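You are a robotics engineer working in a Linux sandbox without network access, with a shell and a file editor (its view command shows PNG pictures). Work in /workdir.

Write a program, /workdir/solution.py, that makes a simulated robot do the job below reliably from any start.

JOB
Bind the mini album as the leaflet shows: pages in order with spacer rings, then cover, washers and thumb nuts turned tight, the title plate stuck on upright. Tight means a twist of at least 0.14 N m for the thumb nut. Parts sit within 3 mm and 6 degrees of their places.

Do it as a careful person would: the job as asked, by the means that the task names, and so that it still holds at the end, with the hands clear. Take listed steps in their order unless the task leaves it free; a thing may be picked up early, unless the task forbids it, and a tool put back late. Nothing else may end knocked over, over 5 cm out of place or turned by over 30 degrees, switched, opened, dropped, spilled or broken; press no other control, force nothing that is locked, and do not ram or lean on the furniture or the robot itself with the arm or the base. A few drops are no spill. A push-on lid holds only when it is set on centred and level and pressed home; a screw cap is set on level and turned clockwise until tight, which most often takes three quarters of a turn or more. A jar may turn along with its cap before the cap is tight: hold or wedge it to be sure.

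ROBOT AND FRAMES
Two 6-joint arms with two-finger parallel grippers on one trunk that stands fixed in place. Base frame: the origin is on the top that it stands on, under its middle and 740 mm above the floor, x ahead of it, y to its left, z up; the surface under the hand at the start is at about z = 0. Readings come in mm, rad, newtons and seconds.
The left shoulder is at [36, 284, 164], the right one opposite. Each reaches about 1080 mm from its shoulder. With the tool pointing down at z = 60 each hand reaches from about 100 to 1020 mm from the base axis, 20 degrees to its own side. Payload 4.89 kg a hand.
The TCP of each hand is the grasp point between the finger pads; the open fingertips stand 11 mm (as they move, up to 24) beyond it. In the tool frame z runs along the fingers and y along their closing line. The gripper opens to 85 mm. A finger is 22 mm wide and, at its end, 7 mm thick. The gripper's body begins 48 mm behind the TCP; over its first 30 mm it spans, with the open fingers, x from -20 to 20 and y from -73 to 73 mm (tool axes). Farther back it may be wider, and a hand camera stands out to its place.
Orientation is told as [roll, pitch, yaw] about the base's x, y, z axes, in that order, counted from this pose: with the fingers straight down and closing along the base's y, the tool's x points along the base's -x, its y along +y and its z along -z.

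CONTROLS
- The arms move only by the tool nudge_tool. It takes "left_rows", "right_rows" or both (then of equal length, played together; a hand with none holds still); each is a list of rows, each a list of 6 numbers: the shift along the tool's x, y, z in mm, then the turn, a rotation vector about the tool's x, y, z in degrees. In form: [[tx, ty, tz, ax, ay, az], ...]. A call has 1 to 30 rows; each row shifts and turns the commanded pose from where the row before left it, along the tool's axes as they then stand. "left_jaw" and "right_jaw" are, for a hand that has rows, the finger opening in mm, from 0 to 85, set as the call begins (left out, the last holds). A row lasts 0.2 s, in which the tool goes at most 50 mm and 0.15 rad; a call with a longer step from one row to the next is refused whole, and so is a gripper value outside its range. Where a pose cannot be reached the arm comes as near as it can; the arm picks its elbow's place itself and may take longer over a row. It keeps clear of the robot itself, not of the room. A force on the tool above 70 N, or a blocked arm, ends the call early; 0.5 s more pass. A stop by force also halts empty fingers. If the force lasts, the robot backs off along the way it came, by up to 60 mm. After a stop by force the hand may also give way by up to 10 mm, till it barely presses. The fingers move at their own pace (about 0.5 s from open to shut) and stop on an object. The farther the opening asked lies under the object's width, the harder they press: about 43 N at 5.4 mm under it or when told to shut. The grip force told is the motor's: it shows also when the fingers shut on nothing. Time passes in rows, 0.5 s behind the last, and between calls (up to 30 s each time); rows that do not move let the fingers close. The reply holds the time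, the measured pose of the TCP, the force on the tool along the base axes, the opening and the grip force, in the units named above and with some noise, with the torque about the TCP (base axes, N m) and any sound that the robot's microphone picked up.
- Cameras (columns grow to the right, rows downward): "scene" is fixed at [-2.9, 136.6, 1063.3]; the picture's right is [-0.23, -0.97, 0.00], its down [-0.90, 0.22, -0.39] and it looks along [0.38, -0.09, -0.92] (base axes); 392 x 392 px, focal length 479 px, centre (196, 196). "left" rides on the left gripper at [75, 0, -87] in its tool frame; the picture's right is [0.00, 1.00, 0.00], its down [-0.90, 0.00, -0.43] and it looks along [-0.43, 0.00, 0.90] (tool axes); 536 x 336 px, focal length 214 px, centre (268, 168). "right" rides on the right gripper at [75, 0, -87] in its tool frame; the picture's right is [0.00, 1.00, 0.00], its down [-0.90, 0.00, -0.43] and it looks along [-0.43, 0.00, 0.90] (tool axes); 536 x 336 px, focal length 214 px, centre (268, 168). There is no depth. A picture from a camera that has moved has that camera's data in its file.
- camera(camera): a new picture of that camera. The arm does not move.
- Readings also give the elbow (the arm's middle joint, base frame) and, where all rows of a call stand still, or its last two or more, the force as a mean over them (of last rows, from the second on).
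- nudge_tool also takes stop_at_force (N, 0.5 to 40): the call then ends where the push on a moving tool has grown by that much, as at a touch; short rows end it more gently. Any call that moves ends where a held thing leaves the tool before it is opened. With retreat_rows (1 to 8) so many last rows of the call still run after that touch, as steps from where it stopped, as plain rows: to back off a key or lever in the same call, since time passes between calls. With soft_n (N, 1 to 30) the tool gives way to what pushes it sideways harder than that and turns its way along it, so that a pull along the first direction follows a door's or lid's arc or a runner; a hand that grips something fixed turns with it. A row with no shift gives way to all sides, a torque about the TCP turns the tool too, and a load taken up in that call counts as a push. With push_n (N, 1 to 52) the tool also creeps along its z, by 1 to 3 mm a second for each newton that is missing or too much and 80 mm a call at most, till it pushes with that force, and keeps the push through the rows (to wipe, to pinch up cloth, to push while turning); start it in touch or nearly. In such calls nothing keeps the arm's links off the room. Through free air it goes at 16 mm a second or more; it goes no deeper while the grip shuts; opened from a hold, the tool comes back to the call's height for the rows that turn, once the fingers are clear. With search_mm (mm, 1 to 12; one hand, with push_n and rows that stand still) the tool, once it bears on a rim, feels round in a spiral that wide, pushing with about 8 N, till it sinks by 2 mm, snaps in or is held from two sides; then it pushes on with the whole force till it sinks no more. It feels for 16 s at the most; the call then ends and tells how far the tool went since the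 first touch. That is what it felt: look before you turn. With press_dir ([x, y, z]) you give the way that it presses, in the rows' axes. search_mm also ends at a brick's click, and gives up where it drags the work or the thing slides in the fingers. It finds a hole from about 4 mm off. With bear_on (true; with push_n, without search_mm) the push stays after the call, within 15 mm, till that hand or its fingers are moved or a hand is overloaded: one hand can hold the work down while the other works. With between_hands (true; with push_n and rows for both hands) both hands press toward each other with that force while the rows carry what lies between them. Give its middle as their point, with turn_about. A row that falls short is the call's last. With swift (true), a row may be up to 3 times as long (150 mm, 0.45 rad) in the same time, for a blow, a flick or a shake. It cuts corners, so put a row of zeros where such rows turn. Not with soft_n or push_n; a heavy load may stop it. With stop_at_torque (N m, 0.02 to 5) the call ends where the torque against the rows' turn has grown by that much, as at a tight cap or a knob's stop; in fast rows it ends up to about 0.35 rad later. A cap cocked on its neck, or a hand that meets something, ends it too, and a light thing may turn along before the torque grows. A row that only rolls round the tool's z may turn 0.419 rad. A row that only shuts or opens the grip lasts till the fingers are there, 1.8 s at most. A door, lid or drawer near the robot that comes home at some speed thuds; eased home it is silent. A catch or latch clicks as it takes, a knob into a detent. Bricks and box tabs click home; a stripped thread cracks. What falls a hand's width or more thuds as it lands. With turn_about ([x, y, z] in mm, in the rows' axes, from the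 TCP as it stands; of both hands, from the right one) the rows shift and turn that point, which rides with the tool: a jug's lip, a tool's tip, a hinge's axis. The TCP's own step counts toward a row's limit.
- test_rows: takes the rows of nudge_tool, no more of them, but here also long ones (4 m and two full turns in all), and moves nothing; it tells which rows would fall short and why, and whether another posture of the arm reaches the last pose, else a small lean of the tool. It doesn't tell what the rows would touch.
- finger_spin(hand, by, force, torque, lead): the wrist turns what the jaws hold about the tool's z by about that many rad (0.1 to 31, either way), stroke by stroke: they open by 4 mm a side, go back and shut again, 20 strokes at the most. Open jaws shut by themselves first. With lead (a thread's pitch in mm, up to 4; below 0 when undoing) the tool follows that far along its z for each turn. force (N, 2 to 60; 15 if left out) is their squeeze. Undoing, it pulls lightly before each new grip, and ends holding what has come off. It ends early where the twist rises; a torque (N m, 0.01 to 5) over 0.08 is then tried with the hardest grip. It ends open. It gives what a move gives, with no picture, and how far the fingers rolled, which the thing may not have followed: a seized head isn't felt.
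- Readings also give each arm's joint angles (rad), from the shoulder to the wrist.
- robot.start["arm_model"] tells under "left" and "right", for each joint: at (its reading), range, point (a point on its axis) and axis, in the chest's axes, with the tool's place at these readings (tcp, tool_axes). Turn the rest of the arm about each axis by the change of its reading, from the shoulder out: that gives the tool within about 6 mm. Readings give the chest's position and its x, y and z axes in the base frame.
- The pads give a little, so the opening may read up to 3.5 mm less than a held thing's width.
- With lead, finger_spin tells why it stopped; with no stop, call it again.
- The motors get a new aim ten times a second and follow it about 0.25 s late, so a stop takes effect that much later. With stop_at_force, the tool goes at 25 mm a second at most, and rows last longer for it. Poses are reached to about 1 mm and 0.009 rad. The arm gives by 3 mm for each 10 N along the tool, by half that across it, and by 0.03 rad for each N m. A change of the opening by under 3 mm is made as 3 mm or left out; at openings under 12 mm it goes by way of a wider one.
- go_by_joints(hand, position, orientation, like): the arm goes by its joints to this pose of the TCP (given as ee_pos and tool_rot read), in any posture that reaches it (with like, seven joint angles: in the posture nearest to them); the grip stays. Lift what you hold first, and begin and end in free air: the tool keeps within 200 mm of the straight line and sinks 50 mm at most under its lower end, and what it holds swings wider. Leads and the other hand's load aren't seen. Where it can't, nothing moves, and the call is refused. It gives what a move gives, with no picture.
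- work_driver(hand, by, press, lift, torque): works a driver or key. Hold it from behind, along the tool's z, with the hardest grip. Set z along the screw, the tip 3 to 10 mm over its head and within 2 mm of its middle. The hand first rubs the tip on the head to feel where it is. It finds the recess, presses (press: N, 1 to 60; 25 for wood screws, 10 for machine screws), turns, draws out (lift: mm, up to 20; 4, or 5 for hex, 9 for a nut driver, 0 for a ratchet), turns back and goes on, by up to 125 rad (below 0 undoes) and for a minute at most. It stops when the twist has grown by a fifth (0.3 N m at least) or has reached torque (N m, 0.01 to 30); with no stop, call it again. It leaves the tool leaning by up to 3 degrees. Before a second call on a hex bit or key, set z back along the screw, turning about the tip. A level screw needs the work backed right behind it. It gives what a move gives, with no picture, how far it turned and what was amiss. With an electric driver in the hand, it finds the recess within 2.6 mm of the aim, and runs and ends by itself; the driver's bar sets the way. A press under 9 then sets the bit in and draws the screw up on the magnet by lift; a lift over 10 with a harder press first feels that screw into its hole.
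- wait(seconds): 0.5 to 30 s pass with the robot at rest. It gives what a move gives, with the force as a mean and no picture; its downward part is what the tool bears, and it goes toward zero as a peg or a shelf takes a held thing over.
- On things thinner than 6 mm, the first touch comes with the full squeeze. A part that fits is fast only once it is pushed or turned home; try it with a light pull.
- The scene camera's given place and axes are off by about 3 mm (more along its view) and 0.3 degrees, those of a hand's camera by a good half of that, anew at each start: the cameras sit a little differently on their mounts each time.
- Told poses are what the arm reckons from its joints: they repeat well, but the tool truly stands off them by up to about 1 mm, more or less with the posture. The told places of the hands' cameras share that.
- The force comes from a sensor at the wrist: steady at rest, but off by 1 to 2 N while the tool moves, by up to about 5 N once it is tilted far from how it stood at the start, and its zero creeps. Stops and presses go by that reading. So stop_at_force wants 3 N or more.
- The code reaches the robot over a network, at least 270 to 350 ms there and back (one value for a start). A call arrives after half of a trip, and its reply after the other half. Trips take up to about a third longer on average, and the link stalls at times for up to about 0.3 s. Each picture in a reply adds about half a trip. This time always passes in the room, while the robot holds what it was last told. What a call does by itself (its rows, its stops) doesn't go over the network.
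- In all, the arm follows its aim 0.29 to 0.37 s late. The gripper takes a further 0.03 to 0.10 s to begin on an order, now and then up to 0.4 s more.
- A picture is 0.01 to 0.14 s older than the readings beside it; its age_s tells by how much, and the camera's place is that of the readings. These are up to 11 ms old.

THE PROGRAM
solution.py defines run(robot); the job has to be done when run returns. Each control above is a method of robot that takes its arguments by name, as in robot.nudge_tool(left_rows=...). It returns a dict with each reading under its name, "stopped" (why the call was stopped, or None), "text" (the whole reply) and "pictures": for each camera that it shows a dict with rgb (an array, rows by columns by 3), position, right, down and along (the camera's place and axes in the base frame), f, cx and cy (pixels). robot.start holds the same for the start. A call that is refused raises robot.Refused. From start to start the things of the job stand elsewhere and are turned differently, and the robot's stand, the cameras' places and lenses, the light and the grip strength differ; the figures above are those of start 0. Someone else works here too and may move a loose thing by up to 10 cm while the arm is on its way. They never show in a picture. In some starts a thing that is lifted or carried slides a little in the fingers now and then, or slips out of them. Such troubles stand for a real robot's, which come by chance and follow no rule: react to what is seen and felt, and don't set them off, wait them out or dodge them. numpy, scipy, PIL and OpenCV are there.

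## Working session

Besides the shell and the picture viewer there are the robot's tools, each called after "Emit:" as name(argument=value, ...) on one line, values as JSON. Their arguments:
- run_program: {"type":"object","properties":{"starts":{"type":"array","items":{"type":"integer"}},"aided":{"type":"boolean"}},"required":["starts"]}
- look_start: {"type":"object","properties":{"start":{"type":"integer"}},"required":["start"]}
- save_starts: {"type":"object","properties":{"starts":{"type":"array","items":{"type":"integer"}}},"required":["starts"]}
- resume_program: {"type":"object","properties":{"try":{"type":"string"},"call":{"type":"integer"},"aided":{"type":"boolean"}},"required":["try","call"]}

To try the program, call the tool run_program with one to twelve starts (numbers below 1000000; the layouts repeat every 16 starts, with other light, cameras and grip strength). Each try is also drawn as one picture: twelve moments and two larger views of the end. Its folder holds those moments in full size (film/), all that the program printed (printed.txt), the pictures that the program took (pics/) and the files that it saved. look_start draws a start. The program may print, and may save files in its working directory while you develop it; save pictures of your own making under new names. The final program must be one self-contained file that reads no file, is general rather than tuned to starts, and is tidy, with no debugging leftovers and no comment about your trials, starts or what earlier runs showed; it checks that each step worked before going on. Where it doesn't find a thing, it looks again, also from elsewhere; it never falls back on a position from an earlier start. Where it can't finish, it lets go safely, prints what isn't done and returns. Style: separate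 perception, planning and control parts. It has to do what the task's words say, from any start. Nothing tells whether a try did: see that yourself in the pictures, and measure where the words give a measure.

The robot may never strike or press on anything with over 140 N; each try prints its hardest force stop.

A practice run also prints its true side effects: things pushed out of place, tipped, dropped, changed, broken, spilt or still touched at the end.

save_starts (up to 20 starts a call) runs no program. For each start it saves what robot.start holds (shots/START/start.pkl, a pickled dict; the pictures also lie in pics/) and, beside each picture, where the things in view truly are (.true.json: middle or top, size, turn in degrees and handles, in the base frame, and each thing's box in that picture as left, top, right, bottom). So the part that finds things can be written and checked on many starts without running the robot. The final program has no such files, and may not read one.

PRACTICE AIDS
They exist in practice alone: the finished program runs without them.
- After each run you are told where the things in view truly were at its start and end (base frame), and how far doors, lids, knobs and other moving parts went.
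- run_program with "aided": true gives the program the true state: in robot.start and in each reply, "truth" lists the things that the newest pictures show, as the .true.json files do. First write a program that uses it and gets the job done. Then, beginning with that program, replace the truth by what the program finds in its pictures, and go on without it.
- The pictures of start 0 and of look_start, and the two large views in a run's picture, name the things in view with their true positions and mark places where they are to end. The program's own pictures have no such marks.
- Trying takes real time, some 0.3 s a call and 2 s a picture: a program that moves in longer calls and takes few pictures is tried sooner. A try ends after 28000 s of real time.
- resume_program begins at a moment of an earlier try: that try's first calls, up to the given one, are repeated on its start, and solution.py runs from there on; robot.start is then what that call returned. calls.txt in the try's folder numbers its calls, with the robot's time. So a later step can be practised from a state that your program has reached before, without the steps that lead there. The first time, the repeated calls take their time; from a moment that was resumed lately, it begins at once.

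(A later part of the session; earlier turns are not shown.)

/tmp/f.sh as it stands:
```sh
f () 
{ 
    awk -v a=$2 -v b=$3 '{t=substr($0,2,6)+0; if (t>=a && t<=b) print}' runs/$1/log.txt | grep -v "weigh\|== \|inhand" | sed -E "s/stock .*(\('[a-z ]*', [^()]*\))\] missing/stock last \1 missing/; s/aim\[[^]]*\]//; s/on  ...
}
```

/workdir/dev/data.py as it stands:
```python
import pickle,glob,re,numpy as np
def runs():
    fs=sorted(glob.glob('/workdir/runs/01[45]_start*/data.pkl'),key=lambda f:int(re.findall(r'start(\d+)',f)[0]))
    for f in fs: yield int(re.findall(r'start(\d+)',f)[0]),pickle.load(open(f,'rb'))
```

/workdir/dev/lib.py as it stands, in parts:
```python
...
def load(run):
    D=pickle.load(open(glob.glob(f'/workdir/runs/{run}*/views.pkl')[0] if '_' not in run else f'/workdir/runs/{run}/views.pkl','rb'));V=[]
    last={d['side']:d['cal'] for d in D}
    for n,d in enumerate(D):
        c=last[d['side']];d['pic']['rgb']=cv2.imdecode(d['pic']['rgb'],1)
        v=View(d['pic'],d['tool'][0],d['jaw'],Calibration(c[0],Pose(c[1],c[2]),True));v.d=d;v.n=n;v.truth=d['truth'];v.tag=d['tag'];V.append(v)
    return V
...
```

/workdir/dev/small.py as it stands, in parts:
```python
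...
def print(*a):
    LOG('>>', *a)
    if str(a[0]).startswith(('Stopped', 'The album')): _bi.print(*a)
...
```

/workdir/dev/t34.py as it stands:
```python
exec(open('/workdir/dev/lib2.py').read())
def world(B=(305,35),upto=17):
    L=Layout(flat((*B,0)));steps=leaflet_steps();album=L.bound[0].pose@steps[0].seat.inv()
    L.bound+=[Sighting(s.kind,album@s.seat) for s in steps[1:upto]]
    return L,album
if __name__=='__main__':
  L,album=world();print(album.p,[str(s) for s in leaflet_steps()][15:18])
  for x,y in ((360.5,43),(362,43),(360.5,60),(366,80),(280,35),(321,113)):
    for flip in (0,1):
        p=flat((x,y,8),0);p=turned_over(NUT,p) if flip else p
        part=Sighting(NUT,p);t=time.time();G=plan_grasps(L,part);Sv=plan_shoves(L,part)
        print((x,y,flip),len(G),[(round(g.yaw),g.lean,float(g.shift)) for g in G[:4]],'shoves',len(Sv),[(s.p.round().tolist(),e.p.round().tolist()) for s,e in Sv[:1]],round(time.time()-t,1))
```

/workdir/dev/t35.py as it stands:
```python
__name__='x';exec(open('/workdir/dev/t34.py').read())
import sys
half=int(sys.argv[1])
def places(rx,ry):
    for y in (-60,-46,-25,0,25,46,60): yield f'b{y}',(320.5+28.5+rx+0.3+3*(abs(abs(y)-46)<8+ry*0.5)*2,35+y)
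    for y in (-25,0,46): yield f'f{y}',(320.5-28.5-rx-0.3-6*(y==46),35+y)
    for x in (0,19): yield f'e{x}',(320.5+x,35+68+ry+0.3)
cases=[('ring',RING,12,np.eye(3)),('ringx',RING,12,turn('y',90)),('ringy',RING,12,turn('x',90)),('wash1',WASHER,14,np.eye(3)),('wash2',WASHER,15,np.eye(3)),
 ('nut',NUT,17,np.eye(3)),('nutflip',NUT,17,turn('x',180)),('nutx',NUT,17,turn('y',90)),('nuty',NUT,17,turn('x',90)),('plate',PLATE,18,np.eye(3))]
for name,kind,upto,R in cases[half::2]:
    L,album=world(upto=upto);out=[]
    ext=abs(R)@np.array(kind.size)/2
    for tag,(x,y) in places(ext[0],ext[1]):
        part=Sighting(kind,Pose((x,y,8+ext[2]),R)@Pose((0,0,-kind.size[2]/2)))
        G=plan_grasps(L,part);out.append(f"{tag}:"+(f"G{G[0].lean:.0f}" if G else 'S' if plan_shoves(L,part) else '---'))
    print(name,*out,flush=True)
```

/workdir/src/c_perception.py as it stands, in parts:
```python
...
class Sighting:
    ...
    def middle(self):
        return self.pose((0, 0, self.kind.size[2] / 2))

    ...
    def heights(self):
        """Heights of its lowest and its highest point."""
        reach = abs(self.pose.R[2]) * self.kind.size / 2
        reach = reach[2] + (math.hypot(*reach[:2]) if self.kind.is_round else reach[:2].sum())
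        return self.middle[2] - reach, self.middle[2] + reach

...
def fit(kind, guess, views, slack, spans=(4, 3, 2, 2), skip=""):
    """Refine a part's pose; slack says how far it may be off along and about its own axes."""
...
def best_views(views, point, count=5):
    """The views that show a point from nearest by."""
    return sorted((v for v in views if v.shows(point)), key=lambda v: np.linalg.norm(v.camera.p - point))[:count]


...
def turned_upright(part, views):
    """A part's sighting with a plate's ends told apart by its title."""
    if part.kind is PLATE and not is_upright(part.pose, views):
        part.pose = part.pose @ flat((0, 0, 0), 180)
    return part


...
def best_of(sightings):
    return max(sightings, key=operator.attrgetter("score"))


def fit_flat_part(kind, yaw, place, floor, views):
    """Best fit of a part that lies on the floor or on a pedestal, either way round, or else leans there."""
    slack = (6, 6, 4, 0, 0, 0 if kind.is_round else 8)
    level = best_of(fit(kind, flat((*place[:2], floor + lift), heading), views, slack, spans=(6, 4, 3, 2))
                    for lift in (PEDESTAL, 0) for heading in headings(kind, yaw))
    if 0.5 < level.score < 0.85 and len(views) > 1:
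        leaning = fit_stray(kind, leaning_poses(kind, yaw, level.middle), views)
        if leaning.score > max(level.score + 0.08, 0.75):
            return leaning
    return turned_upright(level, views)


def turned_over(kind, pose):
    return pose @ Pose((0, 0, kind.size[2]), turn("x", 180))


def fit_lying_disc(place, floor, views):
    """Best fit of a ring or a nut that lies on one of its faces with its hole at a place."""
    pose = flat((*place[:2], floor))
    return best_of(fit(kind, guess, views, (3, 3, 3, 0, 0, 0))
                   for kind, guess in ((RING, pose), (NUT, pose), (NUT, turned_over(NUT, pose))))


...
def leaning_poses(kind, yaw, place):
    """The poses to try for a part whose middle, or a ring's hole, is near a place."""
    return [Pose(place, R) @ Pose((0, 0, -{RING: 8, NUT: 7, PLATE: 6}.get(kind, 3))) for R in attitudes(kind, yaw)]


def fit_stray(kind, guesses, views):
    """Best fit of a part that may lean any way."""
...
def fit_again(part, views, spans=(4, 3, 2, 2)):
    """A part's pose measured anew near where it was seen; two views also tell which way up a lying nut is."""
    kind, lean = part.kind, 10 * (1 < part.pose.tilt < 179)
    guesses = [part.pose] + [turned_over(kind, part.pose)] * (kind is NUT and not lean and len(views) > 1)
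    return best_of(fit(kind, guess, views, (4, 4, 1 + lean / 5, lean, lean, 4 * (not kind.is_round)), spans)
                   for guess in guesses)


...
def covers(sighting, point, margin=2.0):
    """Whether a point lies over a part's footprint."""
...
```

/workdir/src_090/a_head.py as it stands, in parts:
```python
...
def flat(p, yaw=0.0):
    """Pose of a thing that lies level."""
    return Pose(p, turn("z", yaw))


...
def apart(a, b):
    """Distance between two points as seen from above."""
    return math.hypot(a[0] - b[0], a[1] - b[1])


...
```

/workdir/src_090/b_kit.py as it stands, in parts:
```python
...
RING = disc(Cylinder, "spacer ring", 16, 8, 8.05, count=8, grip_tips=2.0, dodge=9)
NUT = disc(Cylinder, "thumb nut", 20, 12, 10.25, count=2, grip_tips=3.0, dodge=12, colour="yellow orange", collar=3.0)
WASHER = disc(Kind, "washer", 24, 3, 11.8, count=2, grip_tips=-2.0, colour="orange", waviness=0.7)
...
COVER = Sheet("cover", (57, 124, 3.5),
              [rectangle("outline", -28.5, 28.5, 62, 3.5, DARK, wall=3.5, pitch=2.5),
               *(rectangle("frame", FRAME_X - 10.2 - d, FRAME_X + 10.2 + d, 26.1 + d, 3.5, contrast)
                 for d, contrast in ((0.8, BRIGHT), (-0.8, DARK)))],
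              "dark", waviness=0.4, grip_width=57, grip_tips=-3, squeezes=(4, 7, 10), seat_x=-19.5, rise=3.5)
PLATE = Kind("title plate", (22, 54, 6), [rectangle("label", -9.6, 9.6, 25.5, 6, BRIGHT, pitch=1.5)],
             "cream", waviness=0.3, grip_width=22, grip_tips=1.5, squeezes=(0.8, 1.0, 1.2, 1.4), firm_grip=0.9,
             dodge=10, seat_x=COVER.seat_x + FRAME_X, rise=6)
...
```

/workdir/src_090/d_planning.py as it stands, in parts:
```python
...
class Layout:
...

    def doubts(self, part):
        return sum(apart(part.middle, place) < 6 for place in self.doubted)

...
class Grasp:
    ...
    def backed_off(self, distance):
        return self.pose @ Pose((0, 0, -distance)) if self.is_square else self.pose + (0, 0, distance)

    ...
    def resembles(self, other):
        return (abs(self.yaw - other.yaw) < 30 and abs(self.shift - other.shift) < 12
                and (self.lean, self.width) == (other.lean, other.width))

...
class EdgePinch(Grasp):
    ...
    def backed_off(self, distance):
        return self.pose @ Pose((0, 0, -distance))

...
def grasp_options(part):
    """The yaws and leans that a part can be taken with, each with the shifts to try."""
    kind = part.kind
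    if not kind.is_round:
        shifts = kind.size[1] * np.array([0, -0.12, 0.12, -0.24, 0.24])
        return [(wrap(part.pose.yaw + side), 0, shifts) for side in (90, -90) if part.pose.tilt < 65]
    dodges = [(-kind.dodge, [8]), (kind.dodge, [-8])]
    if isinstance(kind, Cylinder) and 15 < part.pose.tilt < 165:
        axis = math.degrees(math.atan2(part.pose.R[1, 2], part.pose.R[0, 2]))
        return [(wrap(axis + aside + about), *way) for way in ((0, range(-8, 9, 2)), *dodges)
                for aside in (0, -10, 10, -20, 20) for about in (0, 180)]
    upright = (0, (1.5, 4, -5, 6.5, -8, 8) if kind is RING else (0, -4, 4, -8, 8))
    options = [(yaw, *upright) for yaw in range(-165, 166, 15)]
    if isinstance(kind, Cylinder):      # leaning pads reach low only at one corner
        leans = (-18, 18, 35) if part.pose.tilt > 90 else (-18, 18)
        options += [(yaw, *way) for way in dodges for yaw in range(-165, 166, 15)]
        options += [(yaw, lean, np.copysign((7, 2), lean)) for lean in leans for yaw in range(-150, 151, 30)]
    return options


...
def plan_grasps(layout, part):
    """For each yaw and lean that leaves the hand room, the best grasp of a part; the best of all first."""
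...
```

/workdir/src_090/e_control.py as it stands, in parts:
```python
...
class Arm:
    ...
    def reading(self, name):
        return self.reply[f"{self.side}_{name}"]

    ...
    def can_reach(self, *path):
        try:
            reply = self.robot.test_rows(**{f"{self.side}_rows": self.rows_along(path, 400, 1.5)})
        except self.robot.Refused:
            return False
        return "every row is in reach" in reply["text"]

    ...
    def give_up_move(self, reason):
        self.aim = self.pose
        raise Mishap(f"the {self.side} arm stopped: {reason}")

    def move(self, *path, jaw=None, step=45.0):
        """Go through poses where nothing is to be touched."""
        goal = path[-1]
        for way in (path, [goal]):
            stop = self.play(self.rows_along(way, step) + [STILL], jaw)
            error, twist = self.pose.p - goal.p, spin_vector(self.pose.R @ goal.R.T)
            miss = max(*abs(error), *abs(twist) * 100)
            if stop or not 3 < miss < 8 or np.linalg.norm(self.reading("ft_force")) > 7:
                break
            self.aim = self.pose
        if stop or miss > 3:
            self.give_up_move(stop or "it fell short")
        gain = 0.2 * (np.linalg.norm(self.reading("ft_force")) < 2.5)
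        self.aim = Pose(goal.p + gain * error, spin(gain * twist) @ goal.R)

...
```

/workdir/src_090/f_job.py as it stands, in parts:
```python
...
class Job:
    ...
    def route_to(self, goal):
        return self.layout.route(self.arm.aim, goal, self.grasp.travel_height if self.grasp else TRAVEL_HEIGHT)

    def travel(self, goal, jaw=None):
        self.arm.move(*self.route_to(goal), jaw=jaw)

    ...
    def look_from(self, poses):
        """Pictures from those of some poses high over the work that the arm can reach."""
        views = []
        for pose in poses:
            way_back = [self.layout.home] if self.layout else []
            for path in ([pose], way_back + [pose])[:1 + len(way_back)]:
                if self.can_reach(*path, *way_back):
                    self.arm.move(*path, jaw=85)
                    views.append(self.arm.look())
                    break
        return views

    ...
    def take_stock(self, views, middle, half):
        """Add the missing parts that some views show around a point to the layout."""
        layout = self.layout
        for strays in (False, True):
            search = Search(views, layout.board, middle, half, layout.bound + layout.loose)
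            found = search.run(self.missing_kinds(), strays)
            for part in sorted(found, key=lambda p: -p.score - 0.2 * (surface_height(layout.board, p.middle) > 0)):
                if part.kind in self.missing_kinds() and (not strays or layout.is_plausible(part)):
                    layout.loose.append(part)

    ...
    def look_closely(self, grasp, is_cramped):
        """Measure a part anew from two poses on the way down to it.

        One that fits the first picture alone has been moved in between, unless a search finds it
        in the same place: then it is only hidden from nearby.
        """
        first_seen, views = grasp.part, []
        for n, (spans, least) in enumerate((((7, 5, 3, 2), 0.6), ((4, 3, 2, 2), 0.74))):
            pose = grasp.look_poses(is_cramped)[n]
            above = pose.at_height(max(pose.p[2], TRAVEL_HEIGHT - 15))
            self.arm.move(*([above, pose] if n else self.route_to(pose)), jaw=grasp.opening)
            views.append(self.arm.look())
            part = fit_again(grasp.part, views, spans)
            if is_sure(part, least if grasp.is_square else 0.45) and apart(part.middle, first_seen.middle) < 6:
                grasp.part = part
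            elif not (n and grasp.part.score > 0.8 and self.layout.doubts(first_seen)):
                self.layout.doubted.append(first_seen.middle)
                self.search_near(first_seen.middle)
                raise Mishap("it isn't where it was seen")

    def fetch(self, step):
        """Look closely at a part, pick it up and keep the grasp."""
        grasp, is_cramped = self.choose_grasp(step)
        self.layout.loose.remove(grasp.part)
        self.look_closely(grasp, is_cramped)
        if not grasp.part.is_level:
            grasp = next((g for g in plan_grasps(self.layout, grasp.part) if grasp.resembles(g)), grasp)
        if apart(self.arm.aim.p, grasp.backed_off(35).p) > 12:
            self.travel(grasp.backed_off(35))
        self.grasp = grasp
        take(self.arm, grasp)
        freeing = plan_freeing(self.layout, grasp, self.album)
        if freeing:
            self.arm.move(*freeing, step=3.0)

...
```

```bash
cd /workdir && . /tmp/f.sh; f 090_start1102 1220 1500 200; echo; f 090_start1106 1300 1650 170 | grep -v seated
```

```text
[1225.2] DROP washer left -4 49 122 [([69.0, 126.0, 19.0], 0), ([-5.0, 49.0, 69.0], 39)]
[1266.7] stock last ('sher', 336, 133, 66, 0.78, 23) missing []
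[1270.7] seated #180 cover [320.59 84.61 56.43] yaw -0.5 tilt 0 {'frame': 1.0, 'outline': 0.94} off [-0.01 -0.18 -0.62] [('over', [321.0, 85.0, 57.0], -90.0, 0)]
[1279.0] again #181 washer [335.32 134.96 68.05] yaw -3.8 tilt 30 {'hole': 1.0, 'rim': 0.91} moved [-0.89 1.16 1.61] [('sher', [336.0, 134.0, 68.0], -97.0, 39)]
[1281.0] again #182 washer [335.41 135.68 68.45] yaw -5.9 tilt 39 {'hole': 1.0, 'rim': 0.89} moved [0.1 0.72 0.4 ] [('sher', [336.0, 134.0, 68.0], -97.0, 39)]
[1287.7] >> washer left: the left arm stopped: it fell short
[1334.8] stock last ('sher', 336, 133, 67, 0.71, 23) missing []
[1338.9] seated #193 cover [320.68 84.74 56.51] yaw -0.5 tilt 0 {'frame': 1.0, 'outline': 0.96} off [ 0.09 0.14 -0.54] [('over', [321.0, 85.0, 57.0], -90.0, 0)]
[1338.9] seated #193 cover [320.68 84.75 56.5 ] yaw -0.5 tilt 0 {'frame': 1.0, 'outline': 0.96} off [ 0.09 0.14 -0.55] [('over', [321.0, 85.0, 57.0], -90.0, 0)]
[1346.6] again #194 washer [335.08 135.23 68.63] yaw 0.6 tilt 29 {'hole': 1.0, 'rim': 1.0} moved [-1.51 1.47 1.19] [('sher', [336.0, 134.0, 68.0], -97.0, 39)]
[1348.6] again #195 washer [334.88 135.4 68.56] yaw -1.3 tilt 37 {'hole': 0.88, 'rim': 0.95} moved [-0.2 0.17 -0.07] [('sher', [336.0, 134.0, 68.0], -97.0, 39)]
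[1354.7] >> washer left: the left arm stopped: it fell short
[1400.9] stock last ('sher', 336, 133, 67, 0.74, 25) missing []
[1405.0] seated #206 cover [320.62 84.75 56.51] yaw -0.5 tilt 0 {'frame': 1.0, 'outline': 0.93} off [-0.06 0. -0.54] [('over', [321.0, 85.0, 57.0], -90.0, 0)]
[1409.6] again #207 washer [409.53 209.83 18.21] yaw 0.0 tilt 0 {'hole': 1.0, 'rim': 1.0} moved [-0.11 0.15 0.19] [('sher', [410.0, 210.0, 18.0], -90.0, 0)]
[1411.8] again #208 washer [409.41 209.77 18.39] yaw 0.0 tilt 0 {'hole': 1.0, 'rim': 1.0} moved [-0.12 -0.06 0.18] [('sher', [410.0, 210.0, 18.0], -90.0, 0)]
[1418.8] took washer shift 0 l p[409.8 209.5 39. ] yaw -0.2 F[0.5, 0.3, 0.9] Tz 0.03 w 24.2 g 41.7 want [409.41 209.77 38.99]
[1427.2] touch to 90.1 l p[340.8 126.7 96.2] yaw -0.6 F[0.0, 0.2, 0.6] Tz 0.02 w 24.2 g 41.9
[1432.1] push 2.5 l p[341.3 126.5 92.3] yaw -0.6 F[-0.5, 0.0, 0.5] Tz 0.02 w 24.2 g 41.3
[1437.1] touch to 81.1 l p[341.4 127. 86.4] yaw -0.6 F[-0.2, -0.2, 1.4] Tz 0.02 w 24.2 g 41.7
[1442.1] push 2.5 l p[341.8 126.8 85.3] yaw -0.6 F[-0.9, -0.3, 0.8] Tz 0.03 w 24.2 g 41.6
[1443.9] touch to 81.1 l p[341.4 126.8 85.1] yaw -0.6 F[-0.9, -0.1, 0.8] Tz 0.02 w 24.2 g 41.9
[1448.8] push 2.5 l p[341.4 126.7 84.8] yaw -0.6 F[-0.7, -0.3, 3.1] Tz 0.02 w 24.2 g 41.8
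[1450.4] touch to 81.1 l p[341. 126.9 84.6] yaw -0.6 F[-0.3, -0.4, 1.0] Tz 0.01 w 24.2 g 41.9
[1455.3] push 2.5 l p[341.1 126.9 84.5] yaw -0.6 F[-1.1, -0.7, 3.0] Tz 0.01 w 24.2 g 41.8
[1457.0] touch to 81.1 l p[341.1 126.8 84.6] yaw -0.6 F[-1.1, -0.2, 1.7] Tz 0.01 w 24.2 g 42.0
[1463.6] seated #211 cover [320.39 84.77 56.47] yaw -0.6 tilt 0 {'frame': 1.0, 'outline': 0.84} off [-0.23 0.02 -0.58] [('over', [321.0, 85.0, 57.0], -91.0, 0)]
[1463.6] seated #211 washer [340.51 125.91 60.37] yaw -0.6 tilt 0 {'rim': 0.69} off [ 0.18 -0.65 0.07] [('sher', [340.0, 127.0, 62.0], -92.0, 11)]
[1463.6] seated #211 cover [320.39 84.77 56.47] yaw -0.6 tilt 0 {'frame': 1.0, 'outline': 0.84} off [-0. 0. -0.58] [('over', [321.0, 85.0, 57.0], -91.0, 0)]
[1463.6] >> bound: washer left
[1488.3] SHOVED [362. 146. 87.] [258. 146. 87.] 0 0 l p[261.8 145.9 96.6] yaw -0.1 F[-0.1, 0.0, 0.4] Tz 0.0 w 0.0 g 29.8

[1303.4] DROP washer left -7 61 122 [([-7.0, 60.0, 61.0], 0)]
[1346.8] stock last ('sher', 332, 146, 60, 0.95, 0) missing []
[1355.2] again #189 washer [332.69 146.64 60.16] yaw -0.2 tilt 0 {'hole': 1.0, 'rim': 0.94} moved [ 0.01 -0.04 0.1 ] [('sher', [333.0, 146.0, 60.0], -91.0, 0)]
[1357.3] again #190 washer [332.39 146.61 60.12] yaw -0.2 tilt 0 {'hole': 1.0, 'rim': 0.8} moved [-0.3 -0.03 -0.04] [('sher', [333.0, 146.0, 60.0], -91.0, 0)]
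[1364.3] touch to 76.0 l p[332.6 146.8 81.3] yaw -45.0 F[1.0, -0.5, 2.1] Tz 0.0 w 35.3 g 0.6
[1368.5] took washer shift 0 l p[332.5 146.3 82. ] yaw -45.0 F[0.5, -1.3, 2.3] Tz 0.0 w 24.8 g 44.0 want [332.39 146.61 83.97]
[1375.4] touch to 97.6 l p[340.8 130.5 99.6] yaw -45.0 F[1.6, 0.7, 2.6] Tz -0.01 w 3.8 g 39.9
[1375.4] >> washer left: it has left the fingers
[1443.2] stock last ('sher', 374, 144, 10, 0.97, 0) missing []
[1450.3] again #206 washer [374.9 143.9 10.15] yaw 0.0 tilt 0 {'hole': 1.0, 'rim': 0.94} moved [ 0.23 -0.15 0.1 ] [('sher', [376.0, 143.0, 10.0], -68.0, 180)]
[1452.5] again #207 washer [374.76 143.92 10.04] yaw -0.0 tilt 0 {'hole': 1.0, 'rim': 0.83} moved [-0.15 0.02 -0.11] [('sher', [376.0, 143.0, 10.0], -68.0, 180)]
[1456.3] >> washer left: the fingers met something on their way down
[1495.9] >> washer left: the left arm stopped: it fell short
[1511.5] again #217 washer [409.56 -39.72 16.69] yaw -0.0 tilt 0 {'hole': 1.0, 'rim': 0.94} moved [ 0.52 -0.28 0.11] [('sher', [410.0, -40.0, 18.0], -90.0, 0)]
[1513.8] again #218 washer [409.49 -39.66 16.86] yaw -0.0 tilt 0 {'hole': 1.0, 'rim': 0.88} moved [-0.07 0.05 0.17] [('sher', [410.0, -40.0, 18.0], -90.0, 0)]
[1521.0] took washer shift 0 l p[409.7 -38.9 37.7] yaw 0.1 F[0.7, -0.6, 0.2] Tz -0.01 w 24.1 g 43.9 want [409.49 -39.66 37.46]
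[1534.2] touch to 81.1 l p[338.8 127.4 84.2] yaw 0.1 F[0.6, -0.6, 0.7] Tz 0.01 w 24.1 g 43.8
[1539.2] push 2.5 l p[338.8 128. 82.2] yaw 0.1 F[2.4, -1.4, 1.4] Tz -0.01 w 24.1 g 43.9
[1541.8] touch to 78.9 l p[338.9 128. 82.1] yaw 0.1 F[0.8, -0.4, 1.7] Tz -0.02 w 24.1 g 44.1
[1548.6] >> bound: washer left
[1605.1] stock last ('sher', 374, 143, 10, 0.87, 0) missing []
[1607.9] again #237 washer [374.62 143.74 10.87] yaw 0.0 tilt 0 {'hole': 1.0, 'rim': 0.88} moved [-0.11 0.36 0.09] [('sher', [376.0, 143.0, 10.0], -68.0, 180)]
[1610.2] again #238 washer [374.55 143.71 10.5 ] yaw 0.0 tilt 0 {'hole': 0.75, 'rim': 0.72} moved [-0.07 -0.03 -0.37] [('sher', [376.0, 143.0, 10.0], -68.0, 180)]
[1644.6] >> washer right: the left arm stopped: it fell short
```

```bash
cd /workdir && cat dev/fwin.sh; dev/fwin.sh 090_start1102 1279 1289 | cut -c1-210; echo; dev/fwin.sh 090_start1106 1490 1498 | cut -c1-210;  echo; dev/fwin.sh 090_start1106 1638 1646 | cut -c1-210; dev/fwin.sh 090_start1101 1704 1711 | cut -c1-210
```

```text
#!/bin/bash
awk -v a=$2 -v b=$3 '$2+0>=a && $2+0<=b' /workdir/runs/$1/full.txt | sed -E 's/ nudge_//; s/left_//; s/right_//' | cut -c1-${4:-170}
838 1279.0 l 12 {'jaw': 35.0} [331.1, 137.3, 190.3] [0.043, -0.41, -1.288] [-0.6, 0.5, 1.3] 35.1 0.0 []
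840 1281.0 l 3 {'jaw': 35.0} [326.8, 160.8, 116.3] [0.0, -0.517, -1.26] [-1.4, 0.1, 2.4] 35.1 0.0 []
842 1286.6 l 4 {} [327.1, 160.1, 100.1] [-0.007, -0.675, -1.222] [-1.4, 1.1, 2.2] 35.1 0.0 []
843 1287.7 l 2 {} [327.2, 160.2, 100.2] [-0.007, -0.677, -1.22] [-1.2, 1.0, 2.0] 35.1 0.1 []

1043 1491.2 l 8 {'jaw': 85.0} [382.3, 127.7, 171.9] [-0.002, -0.351, 2.009] [0.9, -0.9, -0.3] 85.0 0.0 []
1046 1494.5 l 7 {'jaw': 85.0} [353.8, 153.3, 172.0] [-0.003, -0.101, 2.66] [1.0, -0.8, 0.2] 85.0 0.1 []
1047 1495.9 l 2 {'jaw': 85.0} [353.7, 154.9, 171.9] [0.007, -0.096, 2.667] [0.9, -0.8, 0.3] 85.0 0.1 []
1048 1497.4 l 3 {} [353.7, 154.9, 171.9] [0.007, -0.098, 2.667] [0.8, -0.9, 0.3] 85.0 0.1 []

1152 1640.0 l 8 {'jaw': 85.0} [382.2, 127.3, 172.8] [0.002, -0.351, 2.004] [1.1, -1.1, -0.8] 84.7 0.1 []
1155 1643.2 l 7 {'jaw': 85.0} [353.2, 154.2, 171.7] [0.002, -0.101, 2.663] [0.9, -0.5, -0.3] 84.7 0.0 []
1156 1644.6 l 2 {'jaw': 85.0} [353.3, 155.2, 171.6] [0.005, -0.094, 2.67] [1.2, -1.0, 0.0] 84.7 0.0 []
1015 1707.8 l 4 {'jaw': 31.0} [390.6, 25.3, 100.8] [-0.021, 0.003, 0.008] [-2.6, -2.3, 21.9] 32.9 4.1 []
1016 1709.4 l 3 {'jaw': 70.0} [418.0, 14.4, 125.7] [0.024, -0.002, 0.008] [-0.1, 0.3, 0.1] 70.1 0.0 []
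```

```bash
cd /workdir && cat /tmp/a0.txt /tmp/a1.txt; python - <<'E'
import sys; sys.path.insert(0,'dev'); from ed import *
# leaning discs
sub(V,'''    if 0.5 < level.score < 0.85 and len(views) > 1:
        leaning = fit_stray(kind, leaning_poses(kind, yaw, level.middle), views)
        if leaning.score > max(level.score + 0.08, 0.75):
            return leaning
    return turned_upright(level, views)
''','''    return level_or_leaning(turned_upright(level, views), views)
''')
sub(V,'''def fit_flat_part(kind, yaw, place, floor, views):''','''def level_or_leaning(level, views):
    """A level sighting that the views bear out only in part, or a clearly better one that leans."""
    if 0.5 < level.score < 0.87 and len(views) > 1:
        leaning = fit_stray(level.kind, leaning_poses(level.kind, level.pose.yaw, level.middle), views)
        if leaning.score > max(level.score + 0.08, 0.75):
            return leaning
    return level


def fit_flat_part(kind, yaw, place, floor, views):''')
sub(V,'''    """Best fit of a ring or a nut that lies on one of its faces with its hole at a place."""
    pose = flat((*place[:2], floor))
    return best_of(fit(kind, guess, views, (3, 3, 3, 0, 0, 0))
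                   for kind, guess in ((RING, pose), (NUT, pose), (NUT, turned_over(NUT, pose))))
''','''    """Best fit of a ring or a nut that lies on one of its faces, or about so, with its hole at a place."""
    pose = flat((*place[:2], floor))
    guesses = (RING, pose), (NUT, pose), (NUT, turned_over(NUT, pose))
    return level_or_leaning(best_of(fit(kind, guess, views, (3, 3, 3, 0, 0, 0)) for kind, guess in guesses), views)
''')
# washer nearer the pads' edge
sub(P,'''    upright = (0, (1.5, 4, -5, 6.5, -8, 8) if kind is RING else (0, -4, 4, -8, 8))
    options = [(yaw, *upright) for yaw in range(-165, 166, 15)]
''','''    shifts = {RING: (1.5, 4, -5, 6.5, -8, 8), NUT: (0, -4, 4, -8, 8), WASHER: (0, -4, 4, -8, 8, -10, 10)}[kind]
    options = [(yaw, 0, shifts) for yaw in range(-165, 166, 15)]
''')
# plate on the cover
sub(P,'''    def doubts(self, part):''','''    def at_rest(self, part):
        """A sighting, set level on the cover if it is of a plate that lies there: on the dark it looks too near."""
        for cover in (other for other in self.bound if other.kind is COVER and part.kind is PLATE):
            if covers(cover, part.middle) and part.pose.tilt < 10 and abs(part.heights[0] - cover.heights[1]) < 6:
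                part.pose = flat((*part.middle[:2], cover.heights[1]), part.pose.yaw)
        return part

    def doubts(self, part):''')
sub(J,'''                    layout.loose.append(part)''','''                    layout.loose.append(layout.at_rest(part))''')
sub(J,'''            part = fit_again(grasp.part, views, spans)''','''            part = self.layout.at_rest(fit_again(grasp.part, views, spans))''')
# looks may fall short
sub(C,'''    def move(self, *path, jaw=None, step=45.0):''','''    def move(self, *path, jaw=None, step=45.0, leeway=3.0):''')
sub(C,'''        if stop or miss > 3:
            self.give_up_move(stop or "it fell short")
        gain = 0.2 * (np.linalg.norm(self.reading("ft_force")) < 2.5)
''','''        if stop or miss > leeway:
            self.give_up_move(stop or "it fell short")
        gain = 1.0 if miss > 3 else 0.2 * (np.linalg.norm(self.reading("ft_force")) < 2.5)
''')
sub(J,'''                    self.arm.move(*path, jaw=85)''','''                    self.arm.move(*path, jaw=85, leeway=25)''')
sub(J,'''        if not grasp.part.is_level:
            grasp = next((g for g in plan_grasps(self.layout, grasp.part) if grasp.resembles(g)), grasp)
        if apart(self.arm.aim.p, grasp.backed_off(35).p) > 12:
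            self.travel(grasp.backed_off(35))
''','''        planned = grasp
        if not grasp.part.is_level:
            plans = sorted(plan_grasps(self.layout, grasp.part), key=planned.resembles, reverse=True)
            grasp = next((g for g in plans if self.can_reach(*self.route_to(g.backed_off(35)), g.pose)), grasp)
        if apart(self.arm.aim.p, grasp.backed_off(35).p) > 12 or not planned.resembles(grasp):
            self.travel(grasp.backed_off(35), jaw=grasp.opening)
''')
E
cat > /tmp/t.py <<'E'
exec(open('/workdir/dev/lib.py').read())
V=load('090_start1101')
B=flat((355,-15,0))
for ns in (range(313,321),range(324,331),range(334,341)):
    S=[V[n] for n in ns]; print([v.tag[:6] for v in S])
    p=np.array([405.,-77,17]); t=time.time()
    r=fit_lying_disc(p,8,best_views(S,p)); print(r.kind.name,r.middle,r.pose.tilt,r.shares,round(time.time()-t,1))
    r2=fit_again(r,[V[323]],(7,5,3,2)); print('  again',r2.middle,r2.pose.tilt,r2.shares)
E
OMP_NUM_THREADS=1 python /tmp/t.py; sed -i 's/cases\[half::2\]/(cases[half::2] if half<2 else cases[3:5])/' dev/t35.py; OMP_NUM_THREADS=1 python dev/t35.py 2
```

```text
039_start19 OK ['green->yellow']
084_start1093 OK ['green->yellow']
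039_start23 OK ['green->yellow']
079_start1086 OK ['green->yellow']
084_start1092 OK ['green->yellow']
done 53
['look_f', 'look_f', 'look_f', 'look_f', 'look_f', 'look_f', 'look_f', 'look_f']
thumb nut [404.39 -76.06  15.82] 24.96674236391961 {'rim': 0.9625, 'hole': 1.0} 0.7
  again [404.13 -76.35  14.67] 25.558854003059597 {'rim': 0.8125, 'hole': 1.0}
['look_f', 'look_f', 'look_f', 'look_f', 'look_f', 'look_f', 'look_f']
thumb nut [404.32 -76.18  15.95] 25.32727600373998 {'rim': 0.8218390804597702, 'hole': 0.9833333333333333} 0.7
  again [404.12 -76.33  14.86] 25.737398847834626 {'rim': 0.8125, 'hole': 1.0}
['look_f', 'look_f', 'look_f', 'look_f', 'look_f', 'look_f', 'look_f']
thumb nut [404.42 -76.11  16.04] 25.02635393238629 {'rim': 0.7287234042553191, 'hole': 1.0} 0.7
  again [404.09 -76.34  14.91] 25.690520364310633 {'rim': 0.8125, 'hole': 1.0}
wash1 b-60:G0 b-46:G0 b-25:G0 b0:G0 b25:G0 b46:G0 b60:G0 f-25:G0 f0:G0 f46:G0 e0:G0 e19:G0
wash2 b-60:G0 b-46:G0 b-25:G0 b0:S b25:S b46:G0 b60:G0 f-25:G0 f0:G0 f46:G0 e0:G0 e19:G0
```

```bash
cd /workdir && python - <<'E'
import sys; sys.path.insert(0,'dev'); from ed import *
sub(P,'''WASHER: (0, -4, 4, -8, 8, -10, 10)}[kind]''','''WASHER: (0, -4, 4, -8, 8, -11, 11)}[kind]''')
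E
OMP_NUM_THREADS=1 python dev/t35.py 2; awk 'length>120{print FILENAME": "FNR}' src/*.py; cat build.sh; ./build.sh dev
```

```text
wash1 b-60:G0 b-46:G0 b-25:G0 b0:G0 b25:G0 b46:G0 b60:G0 f-25:G0 f0:G0 f46:G0 e0:G0 e19:G0
wash2 b-60:G0 b-46:G0 b-25:G0 b0:G0 b25:G0 b46:G0 b60:G0 f-25:G0 f0:G0 f46:G0 e0:G0 e19:G0
#!/bin/bash
# ./build.sh [dev [extra files]]
cd /workdir; cat src/[a-z]_*.py > solution.py
if [ "$1" = dev ]; then shift; cat dev/hooks.py "$@" >> solution.py; fi
python -c "import ast;ast.parse(open('solution.py').read())" && wc -l solution.py
2315 solution.py
```

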